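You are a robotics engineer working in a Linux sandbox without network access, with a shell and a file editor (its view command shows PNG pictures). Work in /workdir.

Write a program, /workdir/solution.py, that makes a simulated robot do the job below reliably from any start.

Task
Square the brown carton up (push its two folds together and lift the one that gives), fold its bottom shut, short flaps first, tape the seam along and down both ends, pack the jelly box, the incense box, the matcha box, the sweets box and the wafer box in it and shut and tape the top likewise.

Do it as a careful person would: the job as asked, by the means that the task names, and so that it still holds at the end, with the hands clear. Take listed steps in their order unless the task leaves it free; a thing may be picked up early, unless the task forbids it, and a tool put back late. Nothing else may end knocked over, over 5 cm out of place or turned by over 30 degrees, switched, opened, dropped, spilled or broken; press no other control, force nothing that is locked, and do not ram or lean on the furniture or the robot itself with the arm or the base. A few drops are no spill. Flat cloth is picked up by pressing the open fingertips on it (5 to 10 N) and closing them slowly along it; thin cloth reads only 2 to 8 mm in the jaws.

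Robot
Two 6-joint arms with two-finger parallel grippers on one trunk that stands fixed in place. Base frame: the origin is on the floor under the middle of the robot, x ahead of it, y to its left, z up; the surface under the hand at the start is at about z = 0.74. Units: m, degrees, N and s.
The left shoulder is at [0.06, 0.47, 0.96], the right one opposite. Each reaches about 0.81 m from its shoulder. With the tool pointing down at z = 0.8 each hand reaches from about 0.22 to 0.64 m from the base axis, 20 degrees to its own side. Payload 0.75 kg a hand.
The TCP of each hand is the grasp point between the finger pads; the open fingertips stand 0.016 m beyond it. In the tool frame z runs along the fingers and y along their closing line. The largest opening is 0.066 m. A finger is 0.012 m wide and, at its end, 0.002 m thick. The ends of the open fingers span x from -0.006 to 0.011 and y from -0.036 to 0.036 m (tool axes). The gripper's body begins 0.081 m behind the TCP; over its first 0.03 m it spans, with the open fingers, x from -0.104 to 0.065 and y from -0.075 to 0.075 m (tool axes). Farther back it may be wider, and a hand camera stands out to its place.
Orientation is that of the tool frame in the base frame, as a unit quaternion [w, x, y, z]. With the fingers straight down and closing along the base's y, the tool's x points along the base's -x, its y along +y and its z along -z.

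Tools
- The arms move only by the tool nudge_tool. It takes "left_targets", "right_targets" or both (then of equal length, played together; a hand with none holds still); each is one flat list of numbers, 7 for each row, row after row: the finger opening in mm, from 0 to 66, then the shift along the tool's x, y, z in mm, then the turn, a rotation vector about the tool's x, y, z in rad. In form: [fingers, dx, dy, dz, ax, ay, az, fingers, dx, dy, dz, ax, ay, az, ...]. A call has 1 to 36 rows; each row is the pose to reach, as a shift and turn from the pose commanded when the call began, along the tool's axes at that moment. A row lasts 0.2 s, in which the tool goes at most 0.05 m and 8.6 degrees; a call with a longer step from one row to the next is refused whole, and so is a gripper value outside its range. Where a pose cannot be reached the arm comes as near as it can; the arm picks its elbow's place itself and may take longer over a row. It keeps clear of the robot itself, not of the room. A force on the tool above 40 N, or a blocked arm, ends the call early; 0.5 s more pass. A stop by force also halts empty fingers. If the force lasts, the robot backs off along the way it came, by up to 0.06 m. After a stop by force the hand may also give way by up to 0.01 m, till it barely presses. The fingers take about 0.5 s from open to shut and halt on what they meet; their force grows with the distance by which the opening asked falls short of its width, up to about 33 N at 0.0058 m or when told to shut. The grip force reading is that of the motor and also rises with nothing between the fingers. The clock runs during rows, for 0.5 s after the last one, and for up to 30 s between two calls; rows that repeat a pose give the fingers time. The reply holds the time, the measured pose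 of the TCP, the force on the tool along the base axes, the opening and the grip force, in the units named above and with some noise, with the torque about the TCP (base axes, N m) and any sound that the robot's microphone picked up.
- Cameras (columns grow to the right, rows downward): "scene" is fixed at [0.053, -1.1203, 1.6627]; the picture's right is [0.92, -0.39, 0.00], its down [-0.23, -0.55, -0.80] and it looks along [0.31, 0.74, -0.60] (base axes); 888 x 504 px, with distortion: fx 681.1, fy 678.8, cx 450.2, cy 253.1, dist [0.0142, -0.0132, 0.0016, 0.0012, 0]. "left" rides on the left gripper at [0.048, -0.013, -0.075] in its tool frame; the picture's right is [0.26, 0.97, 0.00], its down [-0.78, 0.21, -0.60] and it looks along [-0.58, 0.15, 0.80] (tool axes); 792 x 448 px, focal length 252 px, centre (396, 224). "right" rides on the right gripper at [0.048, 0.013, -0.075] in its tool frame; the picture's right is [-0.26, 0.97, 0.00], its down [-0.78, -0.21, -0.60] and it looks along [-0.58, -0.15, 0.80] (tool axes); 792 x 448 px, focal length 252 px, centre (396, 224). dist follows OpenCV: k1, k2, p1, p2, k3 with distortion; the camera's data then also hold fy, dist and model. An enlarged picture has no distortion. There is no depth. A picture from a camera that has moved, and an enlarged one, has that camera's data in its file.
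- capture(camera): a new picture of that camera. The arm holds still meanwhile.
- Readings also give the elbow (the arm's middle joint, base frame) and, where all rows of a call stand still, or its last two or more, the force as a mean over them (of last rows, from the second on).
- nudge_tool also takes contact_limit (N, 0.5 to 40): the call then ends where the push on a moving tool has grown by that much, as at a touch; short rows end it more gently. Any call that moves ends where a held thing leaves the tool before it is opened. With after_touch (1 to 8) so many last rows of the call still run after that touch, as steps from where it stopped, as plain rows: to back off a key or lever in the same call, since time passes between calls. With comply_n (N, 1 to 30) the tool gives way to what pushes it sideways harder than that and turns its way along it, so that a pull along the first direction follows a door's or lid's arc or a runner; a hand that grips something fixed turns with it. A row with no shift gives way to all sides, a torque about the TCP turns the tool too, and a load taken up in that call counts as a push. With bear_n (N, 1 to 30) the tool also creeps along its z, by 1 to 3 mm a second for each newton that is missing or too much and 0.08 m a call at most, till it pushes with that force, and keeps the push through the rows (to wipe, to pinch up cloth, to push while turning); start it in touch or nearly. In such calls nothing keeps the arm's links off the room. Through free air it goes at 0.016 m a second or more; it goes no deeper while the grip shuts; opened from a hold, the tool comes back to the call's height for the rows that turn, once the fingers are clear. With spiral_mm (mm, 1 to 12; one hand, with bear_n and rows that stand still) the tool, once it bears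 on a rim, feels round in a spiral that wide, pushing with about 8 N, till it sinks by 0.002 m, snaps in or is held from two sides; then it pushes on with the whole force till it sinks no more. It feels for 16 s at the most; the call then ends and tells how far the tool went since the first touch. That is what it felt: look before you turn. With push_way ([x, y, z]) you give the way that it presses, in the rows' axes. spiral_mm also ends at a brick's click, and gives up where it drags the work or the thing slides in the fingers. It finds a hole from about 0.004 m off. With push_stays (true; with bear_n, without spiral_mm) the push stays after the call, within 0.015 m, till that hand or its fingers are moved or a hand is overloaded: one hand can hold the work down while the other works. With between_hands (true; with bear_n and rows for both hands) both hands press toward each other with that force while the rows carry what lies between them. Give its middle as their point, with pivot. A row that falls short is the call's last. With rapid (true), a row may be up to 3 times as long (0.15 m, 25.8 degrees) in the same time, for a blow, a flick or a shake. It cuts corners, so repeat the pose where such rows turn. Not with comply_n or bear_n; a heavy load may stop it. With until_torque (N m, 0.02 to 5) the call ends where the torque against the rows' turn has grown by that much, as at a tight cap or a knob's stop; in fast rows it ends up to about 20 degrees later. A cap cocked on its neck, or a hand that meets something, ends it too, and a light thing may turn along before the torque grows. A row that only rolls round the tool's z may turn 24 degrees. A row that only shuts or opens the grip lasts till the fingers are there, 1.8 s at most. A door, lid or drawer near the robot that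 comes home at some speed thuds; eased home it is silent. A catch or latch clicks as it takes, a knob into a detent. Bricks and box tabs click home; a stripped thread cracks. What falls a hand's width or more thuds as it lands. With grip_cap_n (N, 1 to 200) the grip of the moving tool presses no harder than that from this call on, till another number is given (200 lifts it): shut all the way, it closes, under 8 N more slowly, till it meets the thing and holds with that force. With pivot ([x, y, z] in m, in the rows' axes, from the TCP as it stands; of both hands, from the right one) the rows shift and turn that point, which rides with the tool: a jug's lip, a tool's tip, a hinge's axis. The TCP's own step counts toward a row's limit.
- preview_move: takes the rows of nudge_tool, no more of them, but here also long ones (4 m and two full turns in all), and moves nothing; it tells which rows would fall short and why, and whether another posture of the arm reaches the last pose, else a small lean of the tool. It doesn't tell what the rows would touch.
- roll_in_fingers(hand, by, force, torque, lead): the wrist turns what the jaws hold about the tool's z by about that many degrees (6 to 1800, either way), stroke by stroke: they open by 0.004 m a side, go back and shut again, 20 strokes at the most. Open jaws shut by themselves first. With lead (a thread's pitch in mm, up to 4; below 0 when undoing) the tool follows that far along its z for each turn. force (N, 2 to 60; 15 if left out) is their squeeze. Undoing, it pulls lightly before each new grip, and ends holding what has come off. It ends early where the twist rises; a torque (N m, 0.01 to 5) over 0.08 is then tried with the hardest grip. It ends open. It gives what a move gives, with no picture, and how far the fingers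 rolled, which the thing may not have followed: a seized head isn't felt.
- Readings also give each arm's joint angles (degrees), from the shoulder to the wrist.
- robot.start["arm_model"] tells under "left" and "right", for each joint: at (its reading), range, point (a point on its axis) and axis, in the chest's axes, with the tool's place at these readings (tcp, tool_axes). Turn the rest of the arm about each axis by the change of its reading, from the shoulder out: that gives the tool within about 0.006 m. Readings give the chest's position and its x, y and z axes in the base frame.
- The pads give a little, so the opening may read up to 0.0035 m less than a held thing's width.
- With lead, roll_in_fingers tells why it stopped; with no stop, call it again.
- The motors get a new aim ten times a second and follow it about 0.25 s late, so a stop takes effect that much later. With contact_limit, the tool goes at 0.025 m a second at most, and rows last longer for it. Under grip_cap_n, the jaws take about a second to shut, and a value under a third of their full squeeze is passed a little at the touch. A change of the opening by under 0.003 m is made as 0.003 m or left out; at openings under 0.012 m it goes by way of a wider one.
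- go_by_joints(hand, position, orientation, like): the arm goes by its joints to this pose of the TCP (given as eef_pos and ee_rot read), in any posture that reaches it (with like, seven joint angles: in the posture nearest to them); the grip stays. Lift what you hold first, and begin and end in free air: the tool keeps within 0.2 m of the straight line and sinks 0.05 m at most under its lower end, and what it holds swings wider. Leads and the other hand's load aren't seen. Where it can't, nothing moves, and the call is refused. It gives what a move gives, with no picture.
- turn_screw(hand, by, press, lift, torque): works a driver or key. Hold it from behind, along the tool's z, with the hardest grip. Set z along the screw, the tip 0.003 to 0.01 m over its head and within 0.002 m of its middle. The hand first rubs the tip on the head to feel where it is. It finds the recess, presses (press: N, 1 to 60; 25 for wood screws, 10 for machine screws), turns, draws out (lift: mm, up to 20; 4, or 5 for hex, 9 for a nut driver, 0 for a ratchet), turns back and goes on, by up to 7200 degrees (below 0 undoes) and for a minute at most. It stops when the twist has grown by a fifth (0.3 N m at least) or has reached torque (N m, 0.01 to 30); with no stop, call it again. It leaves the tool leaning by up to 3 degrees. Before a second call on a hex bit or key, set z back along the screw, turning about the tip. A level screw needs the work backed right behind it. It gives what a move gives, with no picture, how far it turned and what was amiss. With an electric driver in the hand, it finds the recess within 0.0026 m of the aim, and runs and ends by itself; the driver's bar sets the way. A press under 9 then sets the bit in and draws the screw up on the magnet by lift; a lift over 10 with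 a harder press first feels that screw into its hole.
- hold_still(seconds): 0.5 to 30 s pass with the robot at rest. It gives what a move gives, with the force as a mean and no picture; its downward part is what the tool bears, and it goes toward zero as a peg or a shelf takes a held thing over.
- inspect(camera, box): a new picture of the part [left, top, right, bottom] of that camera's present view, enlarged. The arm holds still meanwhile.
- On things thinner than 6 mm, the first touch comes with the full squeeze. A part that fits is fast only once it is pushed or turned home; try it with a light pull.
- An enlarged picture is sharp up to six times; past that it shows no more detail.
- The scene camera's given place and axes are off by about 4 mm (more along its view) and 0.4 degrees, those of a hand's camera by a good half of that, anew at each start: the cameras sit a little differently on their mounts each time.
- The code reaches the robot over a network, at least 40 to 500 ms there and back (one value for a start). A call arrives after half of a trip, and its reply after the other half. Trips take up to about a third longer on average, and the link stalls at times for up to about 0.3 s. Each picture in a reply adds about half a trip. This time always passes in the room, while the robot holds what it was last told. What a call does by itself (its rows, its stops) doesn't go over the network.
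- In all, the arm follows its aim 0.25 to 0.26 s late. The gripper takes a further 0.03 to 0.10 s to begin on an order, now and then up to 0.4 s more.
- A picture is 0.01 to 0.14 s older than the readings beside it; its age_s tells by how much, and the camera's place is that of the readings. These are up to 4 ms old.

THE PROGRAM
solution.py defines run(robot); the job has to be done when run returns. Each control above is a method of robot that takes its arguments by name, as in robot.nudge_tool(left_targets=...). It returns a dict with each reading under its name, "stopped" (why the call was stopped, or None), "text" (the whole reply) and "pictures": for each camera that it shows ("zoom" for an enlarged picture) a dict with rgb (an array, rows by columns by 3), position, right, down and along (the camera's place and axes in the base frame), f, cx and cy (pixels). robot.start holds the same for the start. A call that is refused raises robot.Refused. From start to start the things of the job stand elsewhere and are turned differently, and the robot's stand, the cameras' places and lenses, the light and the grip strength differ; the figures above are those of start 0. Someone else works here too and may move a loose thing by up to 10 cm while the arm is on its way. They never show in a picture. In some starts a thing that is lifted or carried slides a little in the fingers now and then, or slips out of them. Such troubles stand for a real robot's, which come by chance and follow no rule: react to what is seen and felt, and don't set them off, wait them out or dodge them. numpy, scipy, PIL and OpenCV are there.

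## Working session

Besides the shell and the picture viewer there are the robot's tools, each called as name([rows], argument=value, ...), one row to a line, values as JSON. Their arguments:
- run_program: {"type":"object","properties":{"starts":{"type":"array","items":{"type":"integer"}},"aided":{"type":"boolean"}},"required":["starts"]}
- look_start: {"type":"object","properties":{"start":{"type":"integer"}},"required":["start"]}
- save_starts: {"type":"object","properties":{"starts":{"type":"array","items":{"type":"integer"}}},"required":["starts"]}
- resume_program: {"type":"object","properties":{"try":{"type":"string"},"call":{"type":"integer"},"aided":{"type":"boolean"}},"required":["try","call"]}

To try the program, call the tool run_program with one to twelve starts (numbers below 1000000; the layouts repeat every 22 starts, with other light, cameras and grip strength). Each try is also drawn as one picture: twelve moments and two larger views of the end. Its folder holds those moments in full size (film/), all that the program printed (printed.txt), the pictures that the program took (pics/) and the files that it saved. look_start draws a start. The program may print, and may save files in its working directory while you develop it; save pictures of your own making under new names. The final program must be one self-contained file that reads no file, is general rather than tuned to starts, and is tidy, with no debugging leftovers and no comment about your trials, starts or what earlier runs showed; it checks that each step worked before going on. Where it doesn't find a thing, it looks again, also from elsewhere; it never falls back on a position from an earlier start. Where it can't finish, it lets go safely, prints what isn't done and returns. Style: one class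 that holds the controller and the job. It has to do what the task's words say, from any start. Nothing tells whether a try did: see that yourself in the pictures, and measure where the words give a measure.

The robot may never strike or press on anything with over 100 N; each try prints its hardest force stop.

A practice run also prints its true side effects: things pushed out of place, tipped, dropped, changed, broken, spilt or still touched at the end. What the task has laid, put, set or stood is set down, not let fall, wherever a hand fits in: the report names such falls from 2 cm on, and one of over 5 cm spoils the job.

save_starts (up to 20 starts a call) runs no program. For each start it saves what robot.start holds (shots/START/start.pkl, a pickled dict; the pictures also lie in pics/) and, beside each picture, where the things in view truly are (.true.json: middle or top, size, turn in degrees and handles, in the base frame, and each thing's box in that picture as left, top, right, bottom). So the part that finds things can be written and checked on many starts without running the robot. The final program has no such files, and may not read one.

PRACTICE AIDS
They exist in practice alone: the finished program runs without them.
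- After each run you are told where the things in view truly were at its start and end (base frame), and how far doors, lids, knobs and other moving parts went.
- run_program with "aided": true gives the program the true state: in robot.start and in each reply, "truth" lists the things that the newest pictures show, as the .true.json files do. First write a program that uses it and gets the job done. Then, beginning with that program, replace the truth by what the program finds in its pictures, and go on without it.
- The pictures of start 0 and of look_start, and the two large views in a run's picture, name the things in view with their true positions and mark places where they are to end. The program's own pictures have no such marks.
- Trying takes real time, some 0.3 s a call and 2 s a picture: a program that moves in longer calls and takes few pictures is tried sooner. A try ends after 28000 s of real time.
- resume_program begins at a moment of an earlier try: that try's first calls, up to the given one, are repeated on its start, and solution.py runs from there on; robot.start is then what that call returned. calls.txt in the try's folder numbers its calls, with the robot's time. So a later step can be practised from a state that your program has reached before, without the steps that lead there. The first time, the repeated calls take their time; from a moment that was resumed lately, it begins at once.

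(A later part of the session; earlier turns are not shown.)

View /workdir/v/a.png

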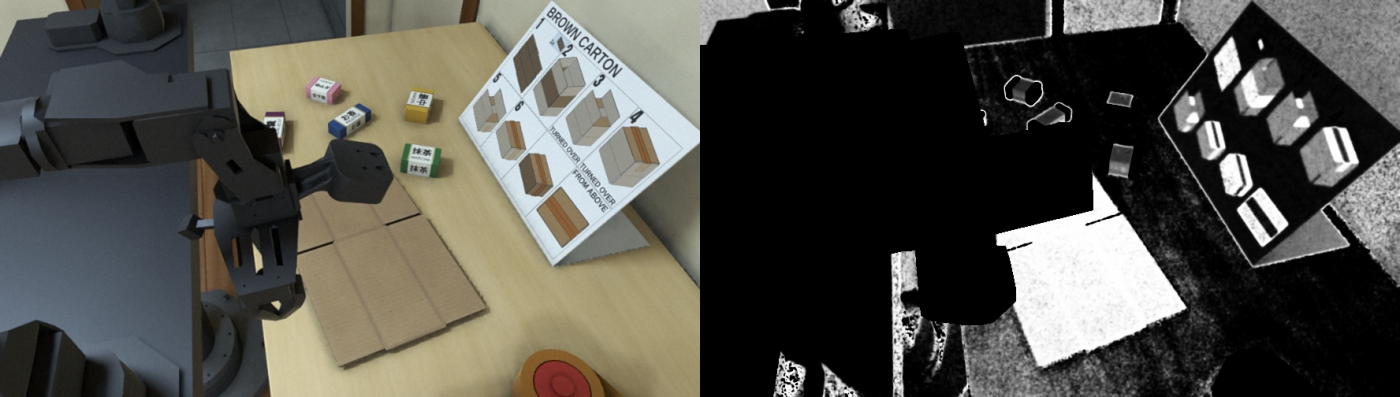

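```bash
cd /workdir && ls && cat build.sh && wc -l src/*.py && cat src/a_geometry.py
```

```text
__pycache__
an1.py
an2.py
an3.py
an4.py
an5.py
build.sh
dev.py
dev2.py
flipw.py
lab.py
lay.py
mont.py
pics
pk.py
prog.py
reach.py
runs
shots
solution.py
src
start0
t.py
topv.py
tp.py
v
vw
#!/bin/bash
cd /workdir/src && cat a_geometry.py a_vision.py b_control.py $(ls [c-z]_*.py 2>/dev/null) > /workdir/prog.py
  296 src/a_geometry.py
  199 src/a_vision.py
  336 src/b_control.py
   72 src/c_calibrate.py
  903 total
"""Square up a carton, shut and tape its bottom, pack five boxes, shut and tape its top.

Lengths are in metres and angles in degrees. A pose is a 4 x 4 matrix in the base frame.
"""
import functools
import heapq
import itertools
import math
from types import SimpleNamespace

import cv2
import numpy as np
from scipy.ndimage import gaussian_filter1d
from scipy.optimize import least_squares
from scipy.spatial import cKDTree
from scipy.spatial.transform import Rotation

X, Y, Z = np.eye(3)
TABLE = 0.74


# ---------------------------------------------------------------- geometry

def vec(*values):
    return np.array(values, float)


def norm(v):
    return math.sqrt(np.dot(v, v))


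def unit(v):
    return v / norm(v)


def cross(a, b):
    return vec(a[1] * b[2] - a[2] * b[1], a[2] * b[0] - a[0] * b[2], a[0] * b[1] - a[1] * b[0])


def sin(angle):
    return math.sin(math.radians(angle))


def cos(angle):
    return math.cos(math.radians(angle))


def wrap(angle, period=360):
    return (angle + period / 2) % period - period / 2


def heading(angle):
    return vec(cos(angle), sin(angle), 0)


def bearing(v):
    return math.degrees(math.atan2(v[1], v[0]))


def spin(rotation_vector):
    return cv2.Rodrigues(np.radians(rotation_vector))[0]


def spin_of(rotation):
    return np.degrees(cv2.Rodrigues(np.ascontiguousarray(rotation))[0].ravel())


def about_y(angle):
    c, s = cos(angle), sin(angle)
    return np.array([[c, 0, s], [0, 1, 0], [-s, 0, c]])


def about_z(angle):
    c, s = cos(angle), sin(angle)
    return np.array([[c, -s, 0], [s, c, 0], [0, 0, 1]])


def axes(z, x):
    """The rotation with this z axis whose x axis is nearest to the given one."""
    z = unit(z)
    x = unit(x - z * (x @ z))
    return np.array([x, cross(z, x), z]).T


def leaning(side, tilt):
    """Fingers down, with the hand tilted toward the level direction on which its camera is."""
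    return axes(-Z * cos(tilt) - side * sin(tilt), side * cos(tilt) - Z * sin(tilt))


def pose(position, rotation=np.eye(3)):
    result = np.eye(4)
    result[:3, :3], result[:3, 3] = rotation, position
    return result


def level(x, y, yaw, z=TABLE):
    return pose((x, y, z), about_z(yaw))


def inverse(frame):
    return pose(-frame[:3, 3] @ frame[:3, :3], frame[:3, :3].T)


def apply(frame, points):
    return points @ frame[:3, :3].T + frame[:3, 3]


def shifted(frame, shift):
    return pose(frame[:3, 3] + shift, frame[:3, :3])


def tips_at(point, rotation, beyond=0.014):
    """The tool pose that has the finger tips at this point."""
    return pose(point - rotation[:, 2] * beyond, rotation)


def offset(a, b):
    """The shift and the turn from pose a to pose b, along the axes of a."""
    return (b[:3, 3] - a[:3, 3]) @ a[:3, :3], spin_of(a[:3, :3].T @ b[:3, :3])


def between(a, b, count):
    """So many evenly spaced poses after a, ending with b."""
    shift, turn = offset(a, b)
    return [a @ pose(shift * k / count, spin(turn * k / count)) for k in range(1, count + 1)]


def steps(a, b, shift_step, turn_step):
    shift, turn = offset(a, b)
    return max(1, math.ceil(max(norm(shift) / shift_step, norm(turn) / turn_step) - 1e-6))


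# ---------------------------------------------------------------- the arms

HANDS = ('left', 'right')
OTHER = {'left': 'right', 'right': 'left'}
SIDE = {'left': -1, 'right': 1}
SHOULDER = {'left': vec(0.06, 0.47, 0.96), 'right': vec(0.06, -0.47, 0.96)}
UPPER_ARM, FOREARM, HAND_LENGTH = vec(0.0596, 0, 0.3), 0.3, 0.1998
LOWER_LIMITS = vec(-175, -104, 2, -175, -105, -175)
UPPER_LIMITS = vec(175, 70, 178, 175, 126, 175)
JOINT_FRICTION = vec(0.13, 0.8, 0.38, 0.12, 0.18, 0.2)
HOME = vec(0, -25, 115, 0, 85, 0)
WIDE = 0.066


def links(hand, joints):
    """The frames of the upper arm, the forearm and the tool."""
    side = SIDE[hand]
    upper = about_z(side * joints[0]) @ about_y(joints[1])
    fore = upper @ about_y(joints[2])
    tool = fore @ about_z(side * joints[3]) @ about_y(joints[4]) @ about_z(side * joints[5])
    elbow = SHOULDER[hand] + upper @ UPPER_ARM
    tcp = elbow + fore[:, 2] * FOREARM + tool[:, 2] * HAND_LENGTH
    return pose(SHOULDER[hand], upper), pose(elbow, fore), pose(tcp, tool)


def solve(hand, tool):
    """Both postures of the wrist for a tool pose, or none if it is too far away."""
    side, upper = SIDE[hand], norm(UPPER_ARM)
    wrist = tool[:3, 3] - tool[:3, 2] * HAND_LENGTH - SHOULDER[hand]
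    c = (wrist @ wrist - upper ** 2 - FOREARM ** 2) / (2 * upper * FOREARM)
    if abs(c) > 1:
        return []
    bend, crank = math.degrees(math.acos(c)), bearing(UPPER_ARM[::-2])
    waist = bearing(wrist)
    shoulder = (bearing((wrist[2], norm(wrist[:2]))) - crank
                - bearing((upper + FOREARM * c, FOREARM * sin(bend))))
    m = (about_z(waist) @ about_y(shoulder + bend + crank)).T @ tool[:3, :3]
    roll, pitch = bearing(m[:2, 2]), bearing((m[2, 2], norm(m[:2, 2])))
    twist = bearing((-m[2, 0], m[2, 1]))
    return [vec(side * waist, shoulder, bend + crank, wrap(side * roll + half), sign * pitch,
                wrap(side * twist + half)) for sign, half in ((1, 0), (-1, 180))]


def slack(hand, joints):
    """How far a posture is from the joints' ends and the robot's body; 2 mm count as a degree."""
    wrist = apply(links(hand, joints)[1], FOREARM * Z)
    radius = norm((wrist - SHOULDER[hand])[:2])
    room = min(max(wrist[0] - 0.22, wrist[2] - 0.885), max(radius - 0.26, wrist[2] - 0.95),
               radius - 0.15)
    return min((joints - LOWER_LIMITS).min(), (UPPER_LIMITS - joints).min(), joints[2] - 25,
               150 - joints[2], room * 500)


def sag(hand, joints):
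    """How far each joint gives under the arm's own weight."""
    upper, fore, tool = (frame[:3, :3] for frame in links(hand, joints))
    side, weight = SIDE[hand], tool[:, 2] - 0.17 * tool[:, 0]
    loads = ((upper[:, 1], 0.2 * weight + 0.65 * fore[:, 2] + 0.95 * upper @ unit(UPPER_ARM)),
             (upper[:, 1], 0.1 * weight + 0.38 * fore[:, 2]),
             (side * fore[:, 2], 0.43 * weight),
             (fore @ about_z(side * joints[3])[:, 1], 0.22 * weight),
             (side * tool[:, 2], 0.3 * weight))
    return vec(0, *(cross(lever, -Z) @ axis for axis, lever in loads))


def lattice(near, far, counts):
    """Points that fill the solid between two rectangles (z, x0, x1, y0, y1), given in mm."""
    layers = np.linspace(near, far, counts[2]) / 1000
    return np.array([(x, y, z) for z, x0, x1, y0, y1 in layers
                     for x in np.linspace(x0, x1, counts[0])
                     for y in np.linspace(y0, y1, counts[1])])


@functools.lru_cache(None)
def hand_hulls(hand, opening):
    """The convex pieces of a hand in its tool frame: fingers, rail, bracket, camera, wrist."""
    gap, camera = opening * 500, 13 * SIDE[hand]
    finger = lattice((16, -3, 9, gap, gap + 2.5), (-58, -29, 29, gap + 7, gap + 33), (2, 2, 8))
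    root = lattice((-58, -29, 29, gap + 7, gap + 33), (-80, -29, 29, gap + 7, gap + 41), (2, 2, 2))
    return [finger, finger * (1, -1, 1), root, root * (1, -1, 1),
            lattice((-78, -22, 22, -75, 75), (-110, -22, 22, -75, 75), (2, 7, 2)),
            lattice((-95, -104, -20, -26, 26), (-130, -104, -20, -26, 26), (4, 2, 2)),
            lattice((-72, 42, 65, camera - 14, camera + 14), (-110, 20, 65, -27, 27), (2, 2, 2)),
            lattice((-110, -35, 35, -35, 35), (-220, -35, 35, -35, 35), (2, 2, 4))]


UPPER_ARM_HULL = lattice((0, -35, 35, -45, 45), (330, -35, 90, -45, 45), (2, 2, 8))
FOREARM_HULL = lattice((0, -35, 35, -45, 45), (300, -30, 30, -35, 35), (2, 2, 8))


# ---------------------------------------------------------------- the things
# A shape is a list of parts. A part is a block, or a disc if it is round, around its pose.

def part(frame, size, colour=None, round_=False):
    return SimpleNamespace(pose=frame, size=tuple(size), colour=colour, round=round_)


def placed(frame, shape):
    return [part(frame @ p.pose, p.size, p.colour, p.round) for p in shape]


def outline_points(shape, count=2):
    grid = np.array(list(itertools.product(np.linspace(-0.5, 0.5, count), repeat=3)))
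    return np.concatenate([apply(p.pose, grid * p.size) for p in shape])


def envelope(frame, shape):
    """The smallest block along the axes of the frame that holds the shape."""
    points = apply(inverse(frame), outline_points(shape))
    low, high = points.min(0), points.max(0)
    return part(frame @ pose((low + high) / 2), high - low)


def distance(points, shape):
    """How far the nearest of the points is outside the shape."""
    return min((float((np.abs(apply(inverse(p.pose), points)) - np.divide(p.size, 2)).max(1).min())
                for p in shape), default=1.0)


LENGTH, WIDTH, BOARD, FLAP = 0.22, 0.15, 0.0035, 0.076
LONG_HINGE, SHORT_HINGE = 0.0505, 0.0465
FLAT = 2.0


def carton_shape(corner=90.0, flaps=(0,) * 8):
    """The carton around its middle: x along it, z toward the first four flaps.

    The walls go round from the one at -y; corner is the angle between the first two.
    A flap's angle is 0 when it goes straight on from its wall and 90 when it is shut.
    """
    slant = heading(corner) * WIDTH / 2
    folds = [a * X * LENGTH / 2 + b * slant for a, b in ((-1, -1), (1, -1), (1, 1), (-1, 1))]
    walls, lids = [], [[], []]
    for k in range(4):
        start, end = folds[k], folds[(k + 1) % 4]
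        along, length = unit(end - start), norm(end - start)
        inward, hinge = cross(Z, along), SHORT_HINGE if k % 2 else LONG_HINGE
        middle = (start + end) / 2
        walls.append(part(pose(middle - inward * BOARD / 2, axes(inward, along)),
                          (length, 2 * hinge, BOARD), 'carton'))
        for end_index, up in enumerate((Z, -Z)):
            angle = flaps[4 * end_index + k]
            out, face = up * cos(angle) + inward * sin(angle), inward * cos(angle) - up * sin(angle)
            centre = middle + up * hinge + out * FLAP / 2 - face * BOARD / 2
            lids[end_index].append(part(pose(centre, axes(face, along)),
                                        (length - 0.007, FLAP, BOARD), 'carton'))
    return walls + lids[0] + lids[1]


def lying(x, y, yaw, corner):
    """The carton's frame when it lies on its first wall, whose middle is at x, y."""
    slant = heading(corner) * WIDTH / 2
    return level(x, y, yaw) @ pose((slant[0], 0, slant[1] + BOARD), axes(-Y, X))


def lying_carton(values):
    """The lying carton for x, y, yaw and, unless it is flat, its corner angle."""
    corner = values[3] if len(values) > 3 else FLAT
    return placed(lying(*values[:3], corner), carton_shape(corner))


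BOXES = {'jelly': (0.110, 0.042, 0.032), 'incense': (0.100, 0.038, 0.028),
         'matcha': (0.075, 0.050, 0.038), 'sweets': (0.070, 0.048, 0.032),
         'wafer': (0.085, 0.050, 0.036)}
```

```bash
cd /workdir && cat src/a_vision.py
```

```text
# ---------------------------------------------------------------- pictures

# Hue and warmth against the table, and how far each may be off.
COLOURS = {'carton': (0.10, 0.03, 0.065, 0.3)}


def camera_frame(shot):
    return pose(shot['position'], np.array([shot['right'], shot['down'], shot['along']]).T)


def pixels(view, local):
    """Where points, given in the camera's frame, fall in the picture."""
    flat = local[..., :2] / np.maximum(local[..., 2:], 1e-3)
    if view.dist is not None:
        squared = np.minimum((flat * flat).sum(-1, keepdims=True), 1.5)
        flat = flat * (1 + view.dist[0] * squared + view.dist[1] * squared ** 2)
    return flat * view.focal + view.centre


def project(view, points):
    return pixels(view, apply(inverse(view.pose), points))


def sample(image, places):
    """The image's values at these pixel places, not a number outside of it."""
    flat = places.reshape(-1, 2).astype(np.float32) - 0.5
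    grid = np.resize(flat, (len(flat) // 1000 + 1, 1000, 2))
    values = cv2.remap(image, grid, None, cv2.INTER_LINEAR, borderValue=(math.nan,) * 4)
    return values.reshape((-1,) + image.shape[2:])[:len(flat)].reshape(
        places.shape[:-1] + image.shape[2:])


def develop(view, hulls):
    """Add the picture's logarithm and its tint (hue, warmth), blanked where hulls cover it."""
    mask = np.zeros(view.rgb.shape[:2], np.uint8)
    for hull in hulls:
        local = apply(inverse(view.pose), hull)
        local = local[local[:, 2] > 0.008]
        if len(local) > 2:
            corners = np.clip(pixels(view, local), -5000, 5000).astype(np.int32)
            cv2.fillConvexPoly(mask, cv2.convexHull(corners), 1)
    view.log = np.log(view.rgb.astype(np.float32) + 6)
    view.log[cv2.dilate(mask, np.ones((9, 9), np.uint8)) > 0] = math.nan
    view.tint = cv2.GaussianBlur(view.log, (0, 0), 1.0) @ np.float32([[1, 1], [-1.9, 0], [0.9, -1]])
    return view


def table_tint(view):
    """The tint of the table, which has the lowest hue of all that is large on it."""
    spots = lattice((TABLE * 1000, 300, 620, -750, 250), (0,) * 5, (25, 70, 1))
    tints = sample(view.tint, project(view, spots))
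    tints = tints[np.isfinite(tints[:, 0])]
    return np.median(tints[np.abs(tints[:, 0] - np.percentile(tints[:, 0], 30)) < 0.04], axis=0)


def likeness(tints, colours):
    """How well each tint, taken against the table's, goes with a row from COLOURS."""
    return np.exp(-0.5 * (((tints - colours[..., :2]) / colours[..., 2:]) ** 2).sum(-1) ** 2)


@functools.lru_cache(None)
def rim(size, round_):
    """Rows of a point on the rim of a face, the way out of the face there and its normal."""
    half, rows = np.divide(size, 2), []
    if round_:
        return np.array([(heading(angle) * half + Z * half, heading(angle), Z)
                         for angle in range(0, 360, 10)])
    for a, b, c in itertools.permutations(range(3)):
        if min(size[b], size[c]) > 0.01:
            normal, out, along = np.eye(3)[[a, b, c]]
            spots = np.linspace(0.004 - half[c], half[c] - 0.004, int(size[c] / 0.008) + 1)
            rows += [((i * normal + k * out) * half + along * spot, k * out, i * normal)
                     for i in (1, -1) for k in (1, -1) for spot in spots]
    return np.array(rows)


def rims(shape):
    """The rim points of all the parts, with their ways out and their normals."""
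    rows = [rim(tuple(np.round(p.size, 4)), p.round) @ p.pose[:3, :3].T for p in shape]
    points = np.concatenate([row[:, 0] + p.pose[:3, 3] for row, p in zip(rows, shape)])
    rows = np.concatenate(rows)
    return points, rows[:, 1], rows[:, 2]


def hidden(eyes, points, shape):
    """Which of the points a part of the shape hides from the eye."""
    covered = np.zeros(len(points), bool)
    for p in shape:
        back, half = inverse(p.pose), np.multiply(p.size, (0.37, 0.37, 0.5) if p.round else 0.5)
        start = apply(back, eyes)
        ray = apply(back, points) - start + 1e-12
        a, b = (-half - start) / ray, (half - start) / ray
        near, far = np.minimum(a, b).max(1), np.maximum(a, b).min(1)
        covered |= (near < far) & (near < 1) & (far > 0)
    return covered


def seen_rims(view, shape, others):
    """The numbers of the rim points that show as an edge in the view."""
    points, outs, normals = rims(shape)
    eye = view.pose[:3, 3]
    sight = eye - points
    chosen = np.flatnonzero((sight * normals).sum(1) > 0.2 * np.linalg.norm(sight, axis=1))
    points, outs, normals = points[chosen], outs[chosen], normals[chosen]
    beyond = points + 0.002 * outs - 0.0015 * normals
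    return chosen[~hidden(eye, points - 0.001 * outs + 0.0005 * normals, shape + others)
                  & ~hidden(beyond + 1e-5, beyond, shape)]


def colour_scores(view, shape, others, motions, margin):
    """For each motion of the shape, how well the picture has its colours and only inside of it."""
    chosen = seen_rims(view, shape, others)
    chosen = chosen[::len(chosen) // 160 + 1]
    points, outs, _ = (rows[chosen] for rows in rims(shape))
    colours = np.concatenate([[COLOURS[p.colour]] * len(rims([p])[0]) for p in shape])[chosen]
    eye, outside = view.pose[:3, 3], points + margin * outs
    free = ~hidden(eye, 3 * outside - 2 * eye, shape)
    points = np.r_[points - min(margin, 0.007) * outs, outside[free]].astype(np.float32)
    colours = np.r_[colours, colours[free]].astype(np.float32)
    signs = np.r_[np.ones(len(free)), -np.ones(free.sum())] / max(len(free), 1)
    scores = []
    for some in np.array_split((inverse(view.pose) @ motions).astype(np.float32),
                               len(motions) // 1000 + 1):
        local = points @ some[:, :3, :3].transpose(0, 2, 1) + some[:, None, :3, 3]
        like = likeness(sample(view.tint, pixels(view, local)) - view.table, colours)
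        scores.append(np.nan_to_num(like - 0.3 * (signs > 0)) @ signs)
    return np.concatenate(scores)


def search(model, guess, reach, step, views, others=()):
    """The best colour score on a grid of x, y and yaw, the first three of the model's values."""
    xs, ys, yaws = (guess[k] + step[k] * np.arange(-(reach[k] // step[k]), reach[k] // step[k] + 1)
                    for k in range(3))
    places = np.array(list(itertools.product(xs, ys)))
    motions = np.tile(np.eye(4), (len(places), 1, 1))
    motions[:, :2, 3] = places - guess[:2]
    best = (-1, guess)
    for yaw in yaws:
        shape = model(vec(*guess[:2], yaw, *guess[3:]))
        scores = sum(colour_scores(view, shape, list(others), motions, max(0.004, 0.7 * step[0]))
                     for view in views)
        if scores.max() > best[0]:
            best = (scores.max(), vec(*places[scores.argmax()], yaw, *guess[3:]))
    return best


def match_edges(view, shape, others, window):
    """For the rim points in view, the first clear edge that a path out of the face crosses."""
    chosen = seen_rims(view, shape, others)
    points, outs, normals = (rows[chosen] for rows in rims(shape))
    places = project(view, points)
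    along = project(view, points + 1e-3 * np.cross(normals, outs)) - places
    along /= np.linalg.norm(along, axis=1, keepdims=True) + 1e-9
    across = along[:, ::-1] * (1, -1)
    across *= np.sign(((project(view, points + 1e-3 * outs) - places) * across).sum(1))[:, None]
    scale = view.focal[0] / norm(shape[0].pose[:3, 3] - view.pose[:3, 3])
    half = max(window * scale, 2.0) + 1
    track = np.arange(-half, half + 0.01, 0.5)
    line = places[:, None] + across[:, None] * track[:, None]
    profile = sum(sample(view.log, line + k * along[:, None]) for k in (-1.5, 0, 1.5)) / 3
    clear = np.isfinite(profile).all((1, 2))
    slope = 2 * np.linalg.norm(
        gaussian_filter1d(np.nan_to_num(profile), 1.0, axis=1, order=1, mode='nearest'), axis=2)
    before, here, after = slope[:, :-2], slope[:, 1:-1], slope[:, 2:]
    peaks = (here > before) & (here >= after) & (here > np.maximum(0.05, 0.3 * slope.max(1))[:, None])
    found = np.flatnonzero(clear & peaks.any(1))
    at = found, peaks[found].argmax(1)
    step = track[at[1] + 1] + 0.25 * (before - after)[at] / (before - 2 * here + after)[at]
    return SimpleNamespace(view=view, chosen=chosen[found], across=across[found], scale=scale,
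                           places=places[found] + across[found] * step[:, None], tried=clear.sum())


def misses(match, points):
    return ((project(match.view, points[match.chosen]) - match.places) * match.across).sum(1)


def fit(model, guess, spread, views, others=(), windows=(0.008, 0.005, 0.003, 0.002)):
    """Fit the shape model(values) to the edges in the views, from a guess with this spread.

    Gives the values, their information matrix, and how many rim points were looked at and
    what share of these lie on an edge.
    """
    guess, spread = np.array(guess, float), np.array(spread, float)
    scaled = np.zeros(len(guess))
    for window in windows:
        shape = model(guess + scaled * spread)
        matches = [match_edges(view, shape, list(others), window) for view in views]

        def residuals(trial):
            points = rims(model(guess + trial * spread))[0]
            return np.concatenate([misses(m, points) / max(window * m.scale / 5, 0.6)
                                   for m in matches] + [trial])
        solution = least_squares(residuals, scaled, loss='cauchy', max_nfev=12)
        scaled = solution.x
    tried, good = sum(m.tried for m in matches), (np.abs(solution.fun[:-len(guess)]) < 2).sum()
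    return SimpleNamespace(values=guess + scaled * spread, tried=tried, share=good / max(tried, 1),
                           information=solution.jac.T @ solution.jac / np.outer(spread, spread))
```

```bash
cd /workdir && cat src/b_control.py
```

```text
class Packer:
    """The controller of both arms and their cameras, and the job."""

    def __init__(self, robot):
        self.robot = robot
        self.reply = robot.start
        self.random = np.random.default_rng(0)
        self.things = {}
        self.tints = {camera: [] for camera in HANDS + ('scene',)}
        self.arms = {}
        for hand in HANDS:
            joints, camera = self.read_joints(hand), robot.start['pictures'][hand]
            self.arms[hand] = SimpleNamespace(
                joints=joints, rub=np.zeros(6), command=self.read_tool(hand), exact=False,
                opening=WIDE, load=[], errors=np.zeros(18),
                mount=inverse(self.read_tool(hand)) @ camera_frame(camera))

    # ------------------------------------------------------------ readings and kinematics

    def read_joints(self, hand):
        return np.delete(vec(*self.reply[hand + '_joint angles']), 2)

    def read_tool(self, hand):
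        rotation = Rotation.from_quat(np.roll(self.reply[hand + '_ee_rot'], -1)).as_matrix()
        return pose(self.reply[hand + '_eef_pos'], rotation)

    def read_opening(self, hand):
        return self.reply[hand + '_opening']

    @staticmethod
    def base_error(hand, errors):
        return pose(SHOULDER[hand] + errors[9:12], spin(errors[6:9])) @ pose(-SHOULDER[hand])

    def true_tool(self, hand, joints, errors=None):
        """Where the tool truly is when the joints read like this."""
        errors = self.arms[hand].errors if errors is None else errors
        return self.base_error(hand, errors) @ links(hand, joints + errors[:6])[2]

    def aim(self, hand):
        return self.true_tool(hand, self.arms[hand].joints)

    def tool(self, hand):
        joints = self.read_joints(hand)
        return self.true_tool(hand, joints) @ inverse(links(hand, joints)[2]) @ self.read_tool(hand)

    def postures(self, hand, tool):
        errors = self.arms[hand].errors
        return [joints - errors[:6]
                for joints in solve(hand, inverse(self.base_error(hand, errors)) @ tool)]

    def trace(self, hand, joints, poses):
        """The postures that follow the poses from this one on, or None where there is a break."""
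        path = []
        for tool in poses:
            options = self.postures(hand, tool)
            if not options:
                return None
            nearest = min(options, key=lambda option: np.abs(option - joints).max())
            if np.abs(nearest - joints).max() > 70 or slack(hand, nearest) < 0:
                return None
            joints = nearest
            path.append(joints)
        return path

    def entry(self, hand, way):
        """The slack along a way of poses and the posture in which it is best begun."""
        poses = way[:1] + [tool for a, b in zip(way, way[1:])
                           for tool in between(a, b, steps(a, b, 0.02, 7))]
        options = []
        for joints in self.postures(hand, way[0]):
            path = self.trace(hand, joints, poses)
            if path:
                least = min(min(slack(hand, q), abs(q[4])) for q in path)
                travel = np.abs(joints - self.arms[hand].joints).max()
                options.append((min(least, 12) - travel / 60, least, joints))
        return max(options, key=lambda option: option[0])[1:] if options else (-1, None)

    # ------------------------------------------------------------ motion

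    def call(self, control, **arguments):
        try:
            reply = getattr(self.robot, control)(**arguments)
        except self.robot.Refused as refusal:
            raise RuntimeError(f'{control} was refused: {refusal}') from refusal
        if 'left_eef_pos' in reply:
            self.reply = reply
        return reply

    def wait(self, seconds):
        self.call('hold_still', seconds=seconds)

    @staticmethod
    def command_for(hand, joints, rub):
        """The posture to ask for, so that the soft joints come to rest in the given one."""
        return joints - sag(hand, joints) + rub * JOINT_FRICTION

    def lose_track(self, hand):
        """After a stop the robot holds the measured pose instead of the one asked for."""
        arm = self.arms[hand]
        arm.joints, arm.command, arm.exact = self.read_joints(hand), self.read_tool(hand), False

    def jump(self, hand, joints):
        """Go to a posture by the joints, which also ties the commanded pose down again."""
        arm = self.arms[hand]
        rub = np.clip(arm.rub + (joints - arm.joints) / 0.15, -1, 1)
        asked = self.command_for(hand, joints, rub)
        command = links(hand, asked)[2]
        reply = self.call('go_by_joints', hand=hand, position=command[:3, 3].tolist(),
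                          orientation=np.roll(Rotation.from_matrix(command[:3, :3]).as_quat(),
                                              1).tolist(),
                          like=np.insert(asked, 2, 0).tolist())
        if reply['stopped']:
            self.lose_track(hand)
            raise RuntimeError(f'the {hand} arm was stopped: {reply["stopped"]}')
        arm.joints, arm.rub, arm.command, arm.exact = joints, rub, command, True

    def play(self, paths, **options):
        """Run through equally long lists of postures, a row of 0.2 s for each."""
        last = {hand: (self.arms[hand].joints, self.arms[hand].command) for hand in paths}
        rubs = {hand: self.arms[hand].rub for hand in paths}
        begin, rows = {hand: last[hand][1] for hand in paths}, []
        for postures in zip(*paths.values()):
            commands = {}
            for hand, joints in zip(paths, postures):
                rubs[hand] = np.clip(rubs[hand] + (joints - last[hand][0]) / 0.15, -1, 1)
                commands[hand] = links(hand, self.command_for(hand, joints, rubs[hand]))[2]
            count = max(steps(last[hand][1], commands[hand], 0.048, 8.3) for hand in paths)
            rows += zip(*(between(last[hand][1], commands[hand], count) for hand in paths))
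            last = {hand: (joints, commands[hand]) for hand, joints in zip(paths, postures)}
        for first in range(0, len(rows), 36):
            targets = {}
            for hand, poses in zip(paths, zip(*rows[first:first + 36])):
                targets[hand + '_targets'] = [
                    float(value) for shift, turn in (offset(begin[hand], tool) for tool in poses)
                    for value in (self.arms[hand].opening * 1000, *shift * 1000, *np.radians(turn))]
                begin[hand] = poses[-1]
            reply = self.call('nudge_tool', **targets, **options)
            if reply['stopped'] or 'out of reach' in reply['text']:
                for hand in paths:
                    self.lose_track(hand)
                raise RuntimeError(f'a move was cut short: {reply["stopped"] or "out of reach"}')
        for hand in paths:
            arm = self.arms[hand]
            (arm.joints, arm.command), arm.rub = last[hand], rubs[hand]

    def follow(self, ways, speed=0.12, turn=30, hold=0):
        """Move the hands together in straight lines through their lists of poses."""
        ways = {hand: [self.aim(hand)] + list(way) for hand, way in ways.items()}
        counts = np.max([[steps(a, b, speed * 0.2, turn * 0.2) for a, b in zip(way, way[1:])]
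                         for way in ways.values()], axis=0)
        paths = {}
        for hand, way in ways.items():
            poses = [tool for a, b, count in zip(way, way[1:], counts)
                     for tool in between(a, b, count)]
            path = self.trace(hand, self.arms[hand].joints, poses)
            if path is None:
                raise RuntimeError(f'the {hand} hand cannot reach {way[-1][:3, 3].round(3)}')
            paths[hand] = path + path[-1:] * hold
        self.play(paths)

    def move(self, hand, *way, **options):
        self.follow({hand: way}, **options)

    def shift(self, hand, by, **options):
        self.move(hand, shifted(self.aim(hand), by), **options)

    def grip(self, hand, opening, **options):
        self.arms[hand].opening = opening
        self.play({hand: [self.arms[hand].joints] * 3}, **options)
        return self.read_opening(hand)

    # ------------------------------------------------------------ ways through free air

    def hulls(self, hand, joints, opening):
        upper, fore, _ = links(hand, joints)
        tool = self.true_tool(hand, joints)
        return ([apply(upper, UPPER_ARM_HULL), apply(fore, FOREARM_HULL)]
                + [apply(tool, hull) for hull in hand_hulls(hand, round(opening, 3))])

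    def arm_points(self, hand, joints):
        arm = self.arms[hand]
        load = placed(self.true_tool(hand, joints), arm.load)
        return np.concatenate(self.hulls(hand, joints, arm.opening)
                              + [outline_points([p], 4) for p in load])

    def obstacles(self, *ignored):
        return [p for name, shape in self.things.items() if name not in ignored for p in shape]

    def room_for(self, hand):
        """A function that tells how much room the arm has in a posture."""
        other = cKDTree(self.arm_points(OTHER[hand], self.arms[OTHER[hand]].joints))
        obstacles = self.obstacles()

        def room(joints):
            points = self.arm_points(hand, joints)
            return min(points[:, 2].min() - TABLE, distance(points, obstacles),
                       other.query(points, distance_upper_bound=0.1)[0].min() - 0.025,
                       slack(hand, joints) / 250)
        return room

    def joint_line(self, hand, a, b):
        """Postures from a to b, close enough for one row each."""
        count = math.ceil(max(np.abs(b - a)[3:].max() / 8, np.abs(b - a)[:3].sum() / 6, 1))
        return list(np.linspace(a, b, count + 1)[1:])

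    def route(self, hand, goal):
        """The corners of a short way to the goal posture that touches nothing."""
        start, room = self.arms[hand].joints, self.room_for(hand)
        ends = [(self.true_tool(hand, joints), room(joints)) for joints in (start, goal)]

        def is_free(joints):
            place = self.true_tool(hand, joints)[:3, 3]
            return room(joints) >= min(0.02, *(has - 0.003 + 0.15 * norm(place - tool[:3, 3])
                                               for tool, has in ends))

        nodes = [start, goal]
        for joints, (tool, _) in zip((start, goal), ends):
            inward = unit((SHOULDER[hand] - tool[:3, 3]) * (1, 1, 0))
            for by in (0.06 * Z, 0.14 * Z, 0.1 * Z + 0.08 * inward, 0.22 * Z + 0.15 * inward,
                       -0.08 * tool[:3, 2]):
                nodes += self.trace(hand, joints, [shifted(tool, by)]) or []
            nodes += [np.r_[joints[0], HOME[1:3], joints[3:]], np.r_[HOME[:3], joints[3:]]]
        nodes += [start + (goal - start) * self.random.uniform()
                  + self.random.normal((0, -20, 0, 0, 0, 0), 20) for _ in range(25)]
        nodes[2:] = [joints for joints in nodes[2:] if abs(joints[4]) > 12]
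        queue, reached = [(0.0, 0.0, (0,))], set()
        weights = vec(1, 1, 1, 0.5, 0.6, 0.3)
        while queue:
            _, cost, trail = heapq.heappop(queue)
            here = nodes[trail[-1]]
            if trail[-1] in reached or len(trail) > 1 and not all(
                    map(is_free, reversed(self.joint_line(hand, nodes[trail[-2]], here)))):
                continue
            if trail[-1] == 1:
                return [nodes[k] for k in trail]
            reached.add(trail[-1])
            for k in set(range(len(nodes))) - reached:
                further = cost + norm((nodes[k] - here) * weights) + 5
                heapq.heappush(queue, (further + norm((goal - nodes[k]) * weights), further,
                                       trail + (k,)))
        raise RuntimeError(f'there is no free way for the {hand} arm')

    def travel(self, hand, goal, opening=None):
        """Go through free air to a posture. Only a move by the joints passes a straight wrist."""
        arm = self.arms[hand]
        arm.opening = arm.opening if opening is None else opening
        corners, path, straight = self.route(hand, goal), [], abs(arm.joints[4]) < 9
        for a, b in zip(corners, corners[1:]):
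            for joints in self.joint_line(hand, a, b):
                if abs(joints[4]) < 9 and path:
                    self.play({hand: path})
                    path = []
                if abs(joints[4]) < 9:
                    straight = True
                elif straight:
                    self.jump(hand, joints)
                    straight = False
                else:
                    path.append(joints)
        if path or opening is not None and not straight:
            self.play({hand: path + [goal]})
        if straight or not arm.exact or np.abs(self.read_joints(hand) - goal).max() > 8:
            self.jump(hand, goal)

    def enter(self, ways, opening=None):
        """Bring each hand to the first pose of its way, in a posture that can follow the way."""
        postures = {hand: self.entry(hand, way)[1] for hand, way in ways.items()}
        for hand, joints in postures.items():
            if joints is None:
                raise RuntimeError(f'the way from {ways[hand][0][:3, 3].round(3)} is out of '
                                   f'reach for the {hand} hand')
        for hand, joints in postures.items():
            self.travel(hand, joints, opening)

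    def go_home(self, *hands):
        for hand in hands:
            if np.abs(self.arms[hand].joints - HOME).max() > 1:
                self.travel(hand, HOME)

    # ------------------------------------------------------------ cameras

    def true_camera(self, hand, joints, given, errors=None):
        """Where a hand's camera truly is, from the place that the robot gives for it."""
        errors = self.arms[hand].errors if errors is None else errors
        return (self.true_tool(hand, joints, errors) @ inverse(links(hand, joints)[2]) @ given
                @ pose(errors[15:], spin(errors[12:15])))

    def picture(self, camera):
        """A new picture, with the camera's true place and the arms masked out."""
        shot = self.call('capture', camera=camera)['pictures'][camera]
        view = SimpleNamespace(
            name=camera, given=camera_frame(shot), pose=camera_frame(shot), rgb=shot['rgb'],
            focal=vec(shot['f'], shot.get('fy', shot['f'])), centre=vec(shot['cx'], shot['cy']),
            dist=shot.get('dist'))
        if camera in HANDS:
            view.joints = self.read_joints(camera)
            view.pose = self.true_camera(camera, view.joints, view.given)
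        hulls = []
        for hand in HANDS:
            pieces = self.hulls(hand, self.read_joints(hand), max(self.read_opening(hand), 0))
            hulls += pieces[:6] if hand == camera else pieces
        develop(view, hulls)
        if len(self.tints[camera]) < 5:
            self.tints[camera].append(table_tint(view))
        view.table = np.median(self.tints[camera], axis=0)
        return view

    def viewpoints(self, hand, target, way, pitch, reach, spread=1.0, count=60):
        """Free postures in which the camera looks at the target, each with its distance from
        the wish to look toward the bearing way, down by pitch and from so far away."""
        mount, room, found = self.arms[hand].mount, self.room_for(hand), []
        sight = axes(vec(0, -0.48, 1), X)
        for _ in range(count * 30):
            miss = self.random.normal(0, spread, 3)
            down = min(pitch + 8 * miss[1], 89)
            ray = heading(way + 15 * miss[0]) * cos(down) - Z * sin(down)
            eye = target - ray * reach * (1 + 0.07 * miss[2])
            camera = pose(eye, axes(ray, heading(self.random.uniform(0, 360))) @ sight.T)
            found += [(norm(miss), joints) for joints in self.postures(hand, camera @ inverse(mount))
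                      if abs(joints[4]) > 15 and slack(hand, joints) > 6 and room(joints) > 0.024]
            if len(found) >= count:
                break
        return found

    def look(self, hand, target, way, pitch, reach, spread=1.0):
        """Take a picture of the target with a hand's camera."""
        arm = self.arms[hand]
        options = (self.viewpoints(hand, target, way, pitch, reach, spread)
                   or self.viewpoints(hand, target, way, pitch, reach * 1.3, 3.0))
        if not options:
            raise RuntimeError(f'the {hand} hand finds no place from which to look')
        _, joints = min(options, key=lambda o: o[0] / spread + np.abs(o[1] - arm.joints).max() / 60)
        self.travel(hand, joints, None if arm.load else WIDE)
        return self.picture(hand)
```

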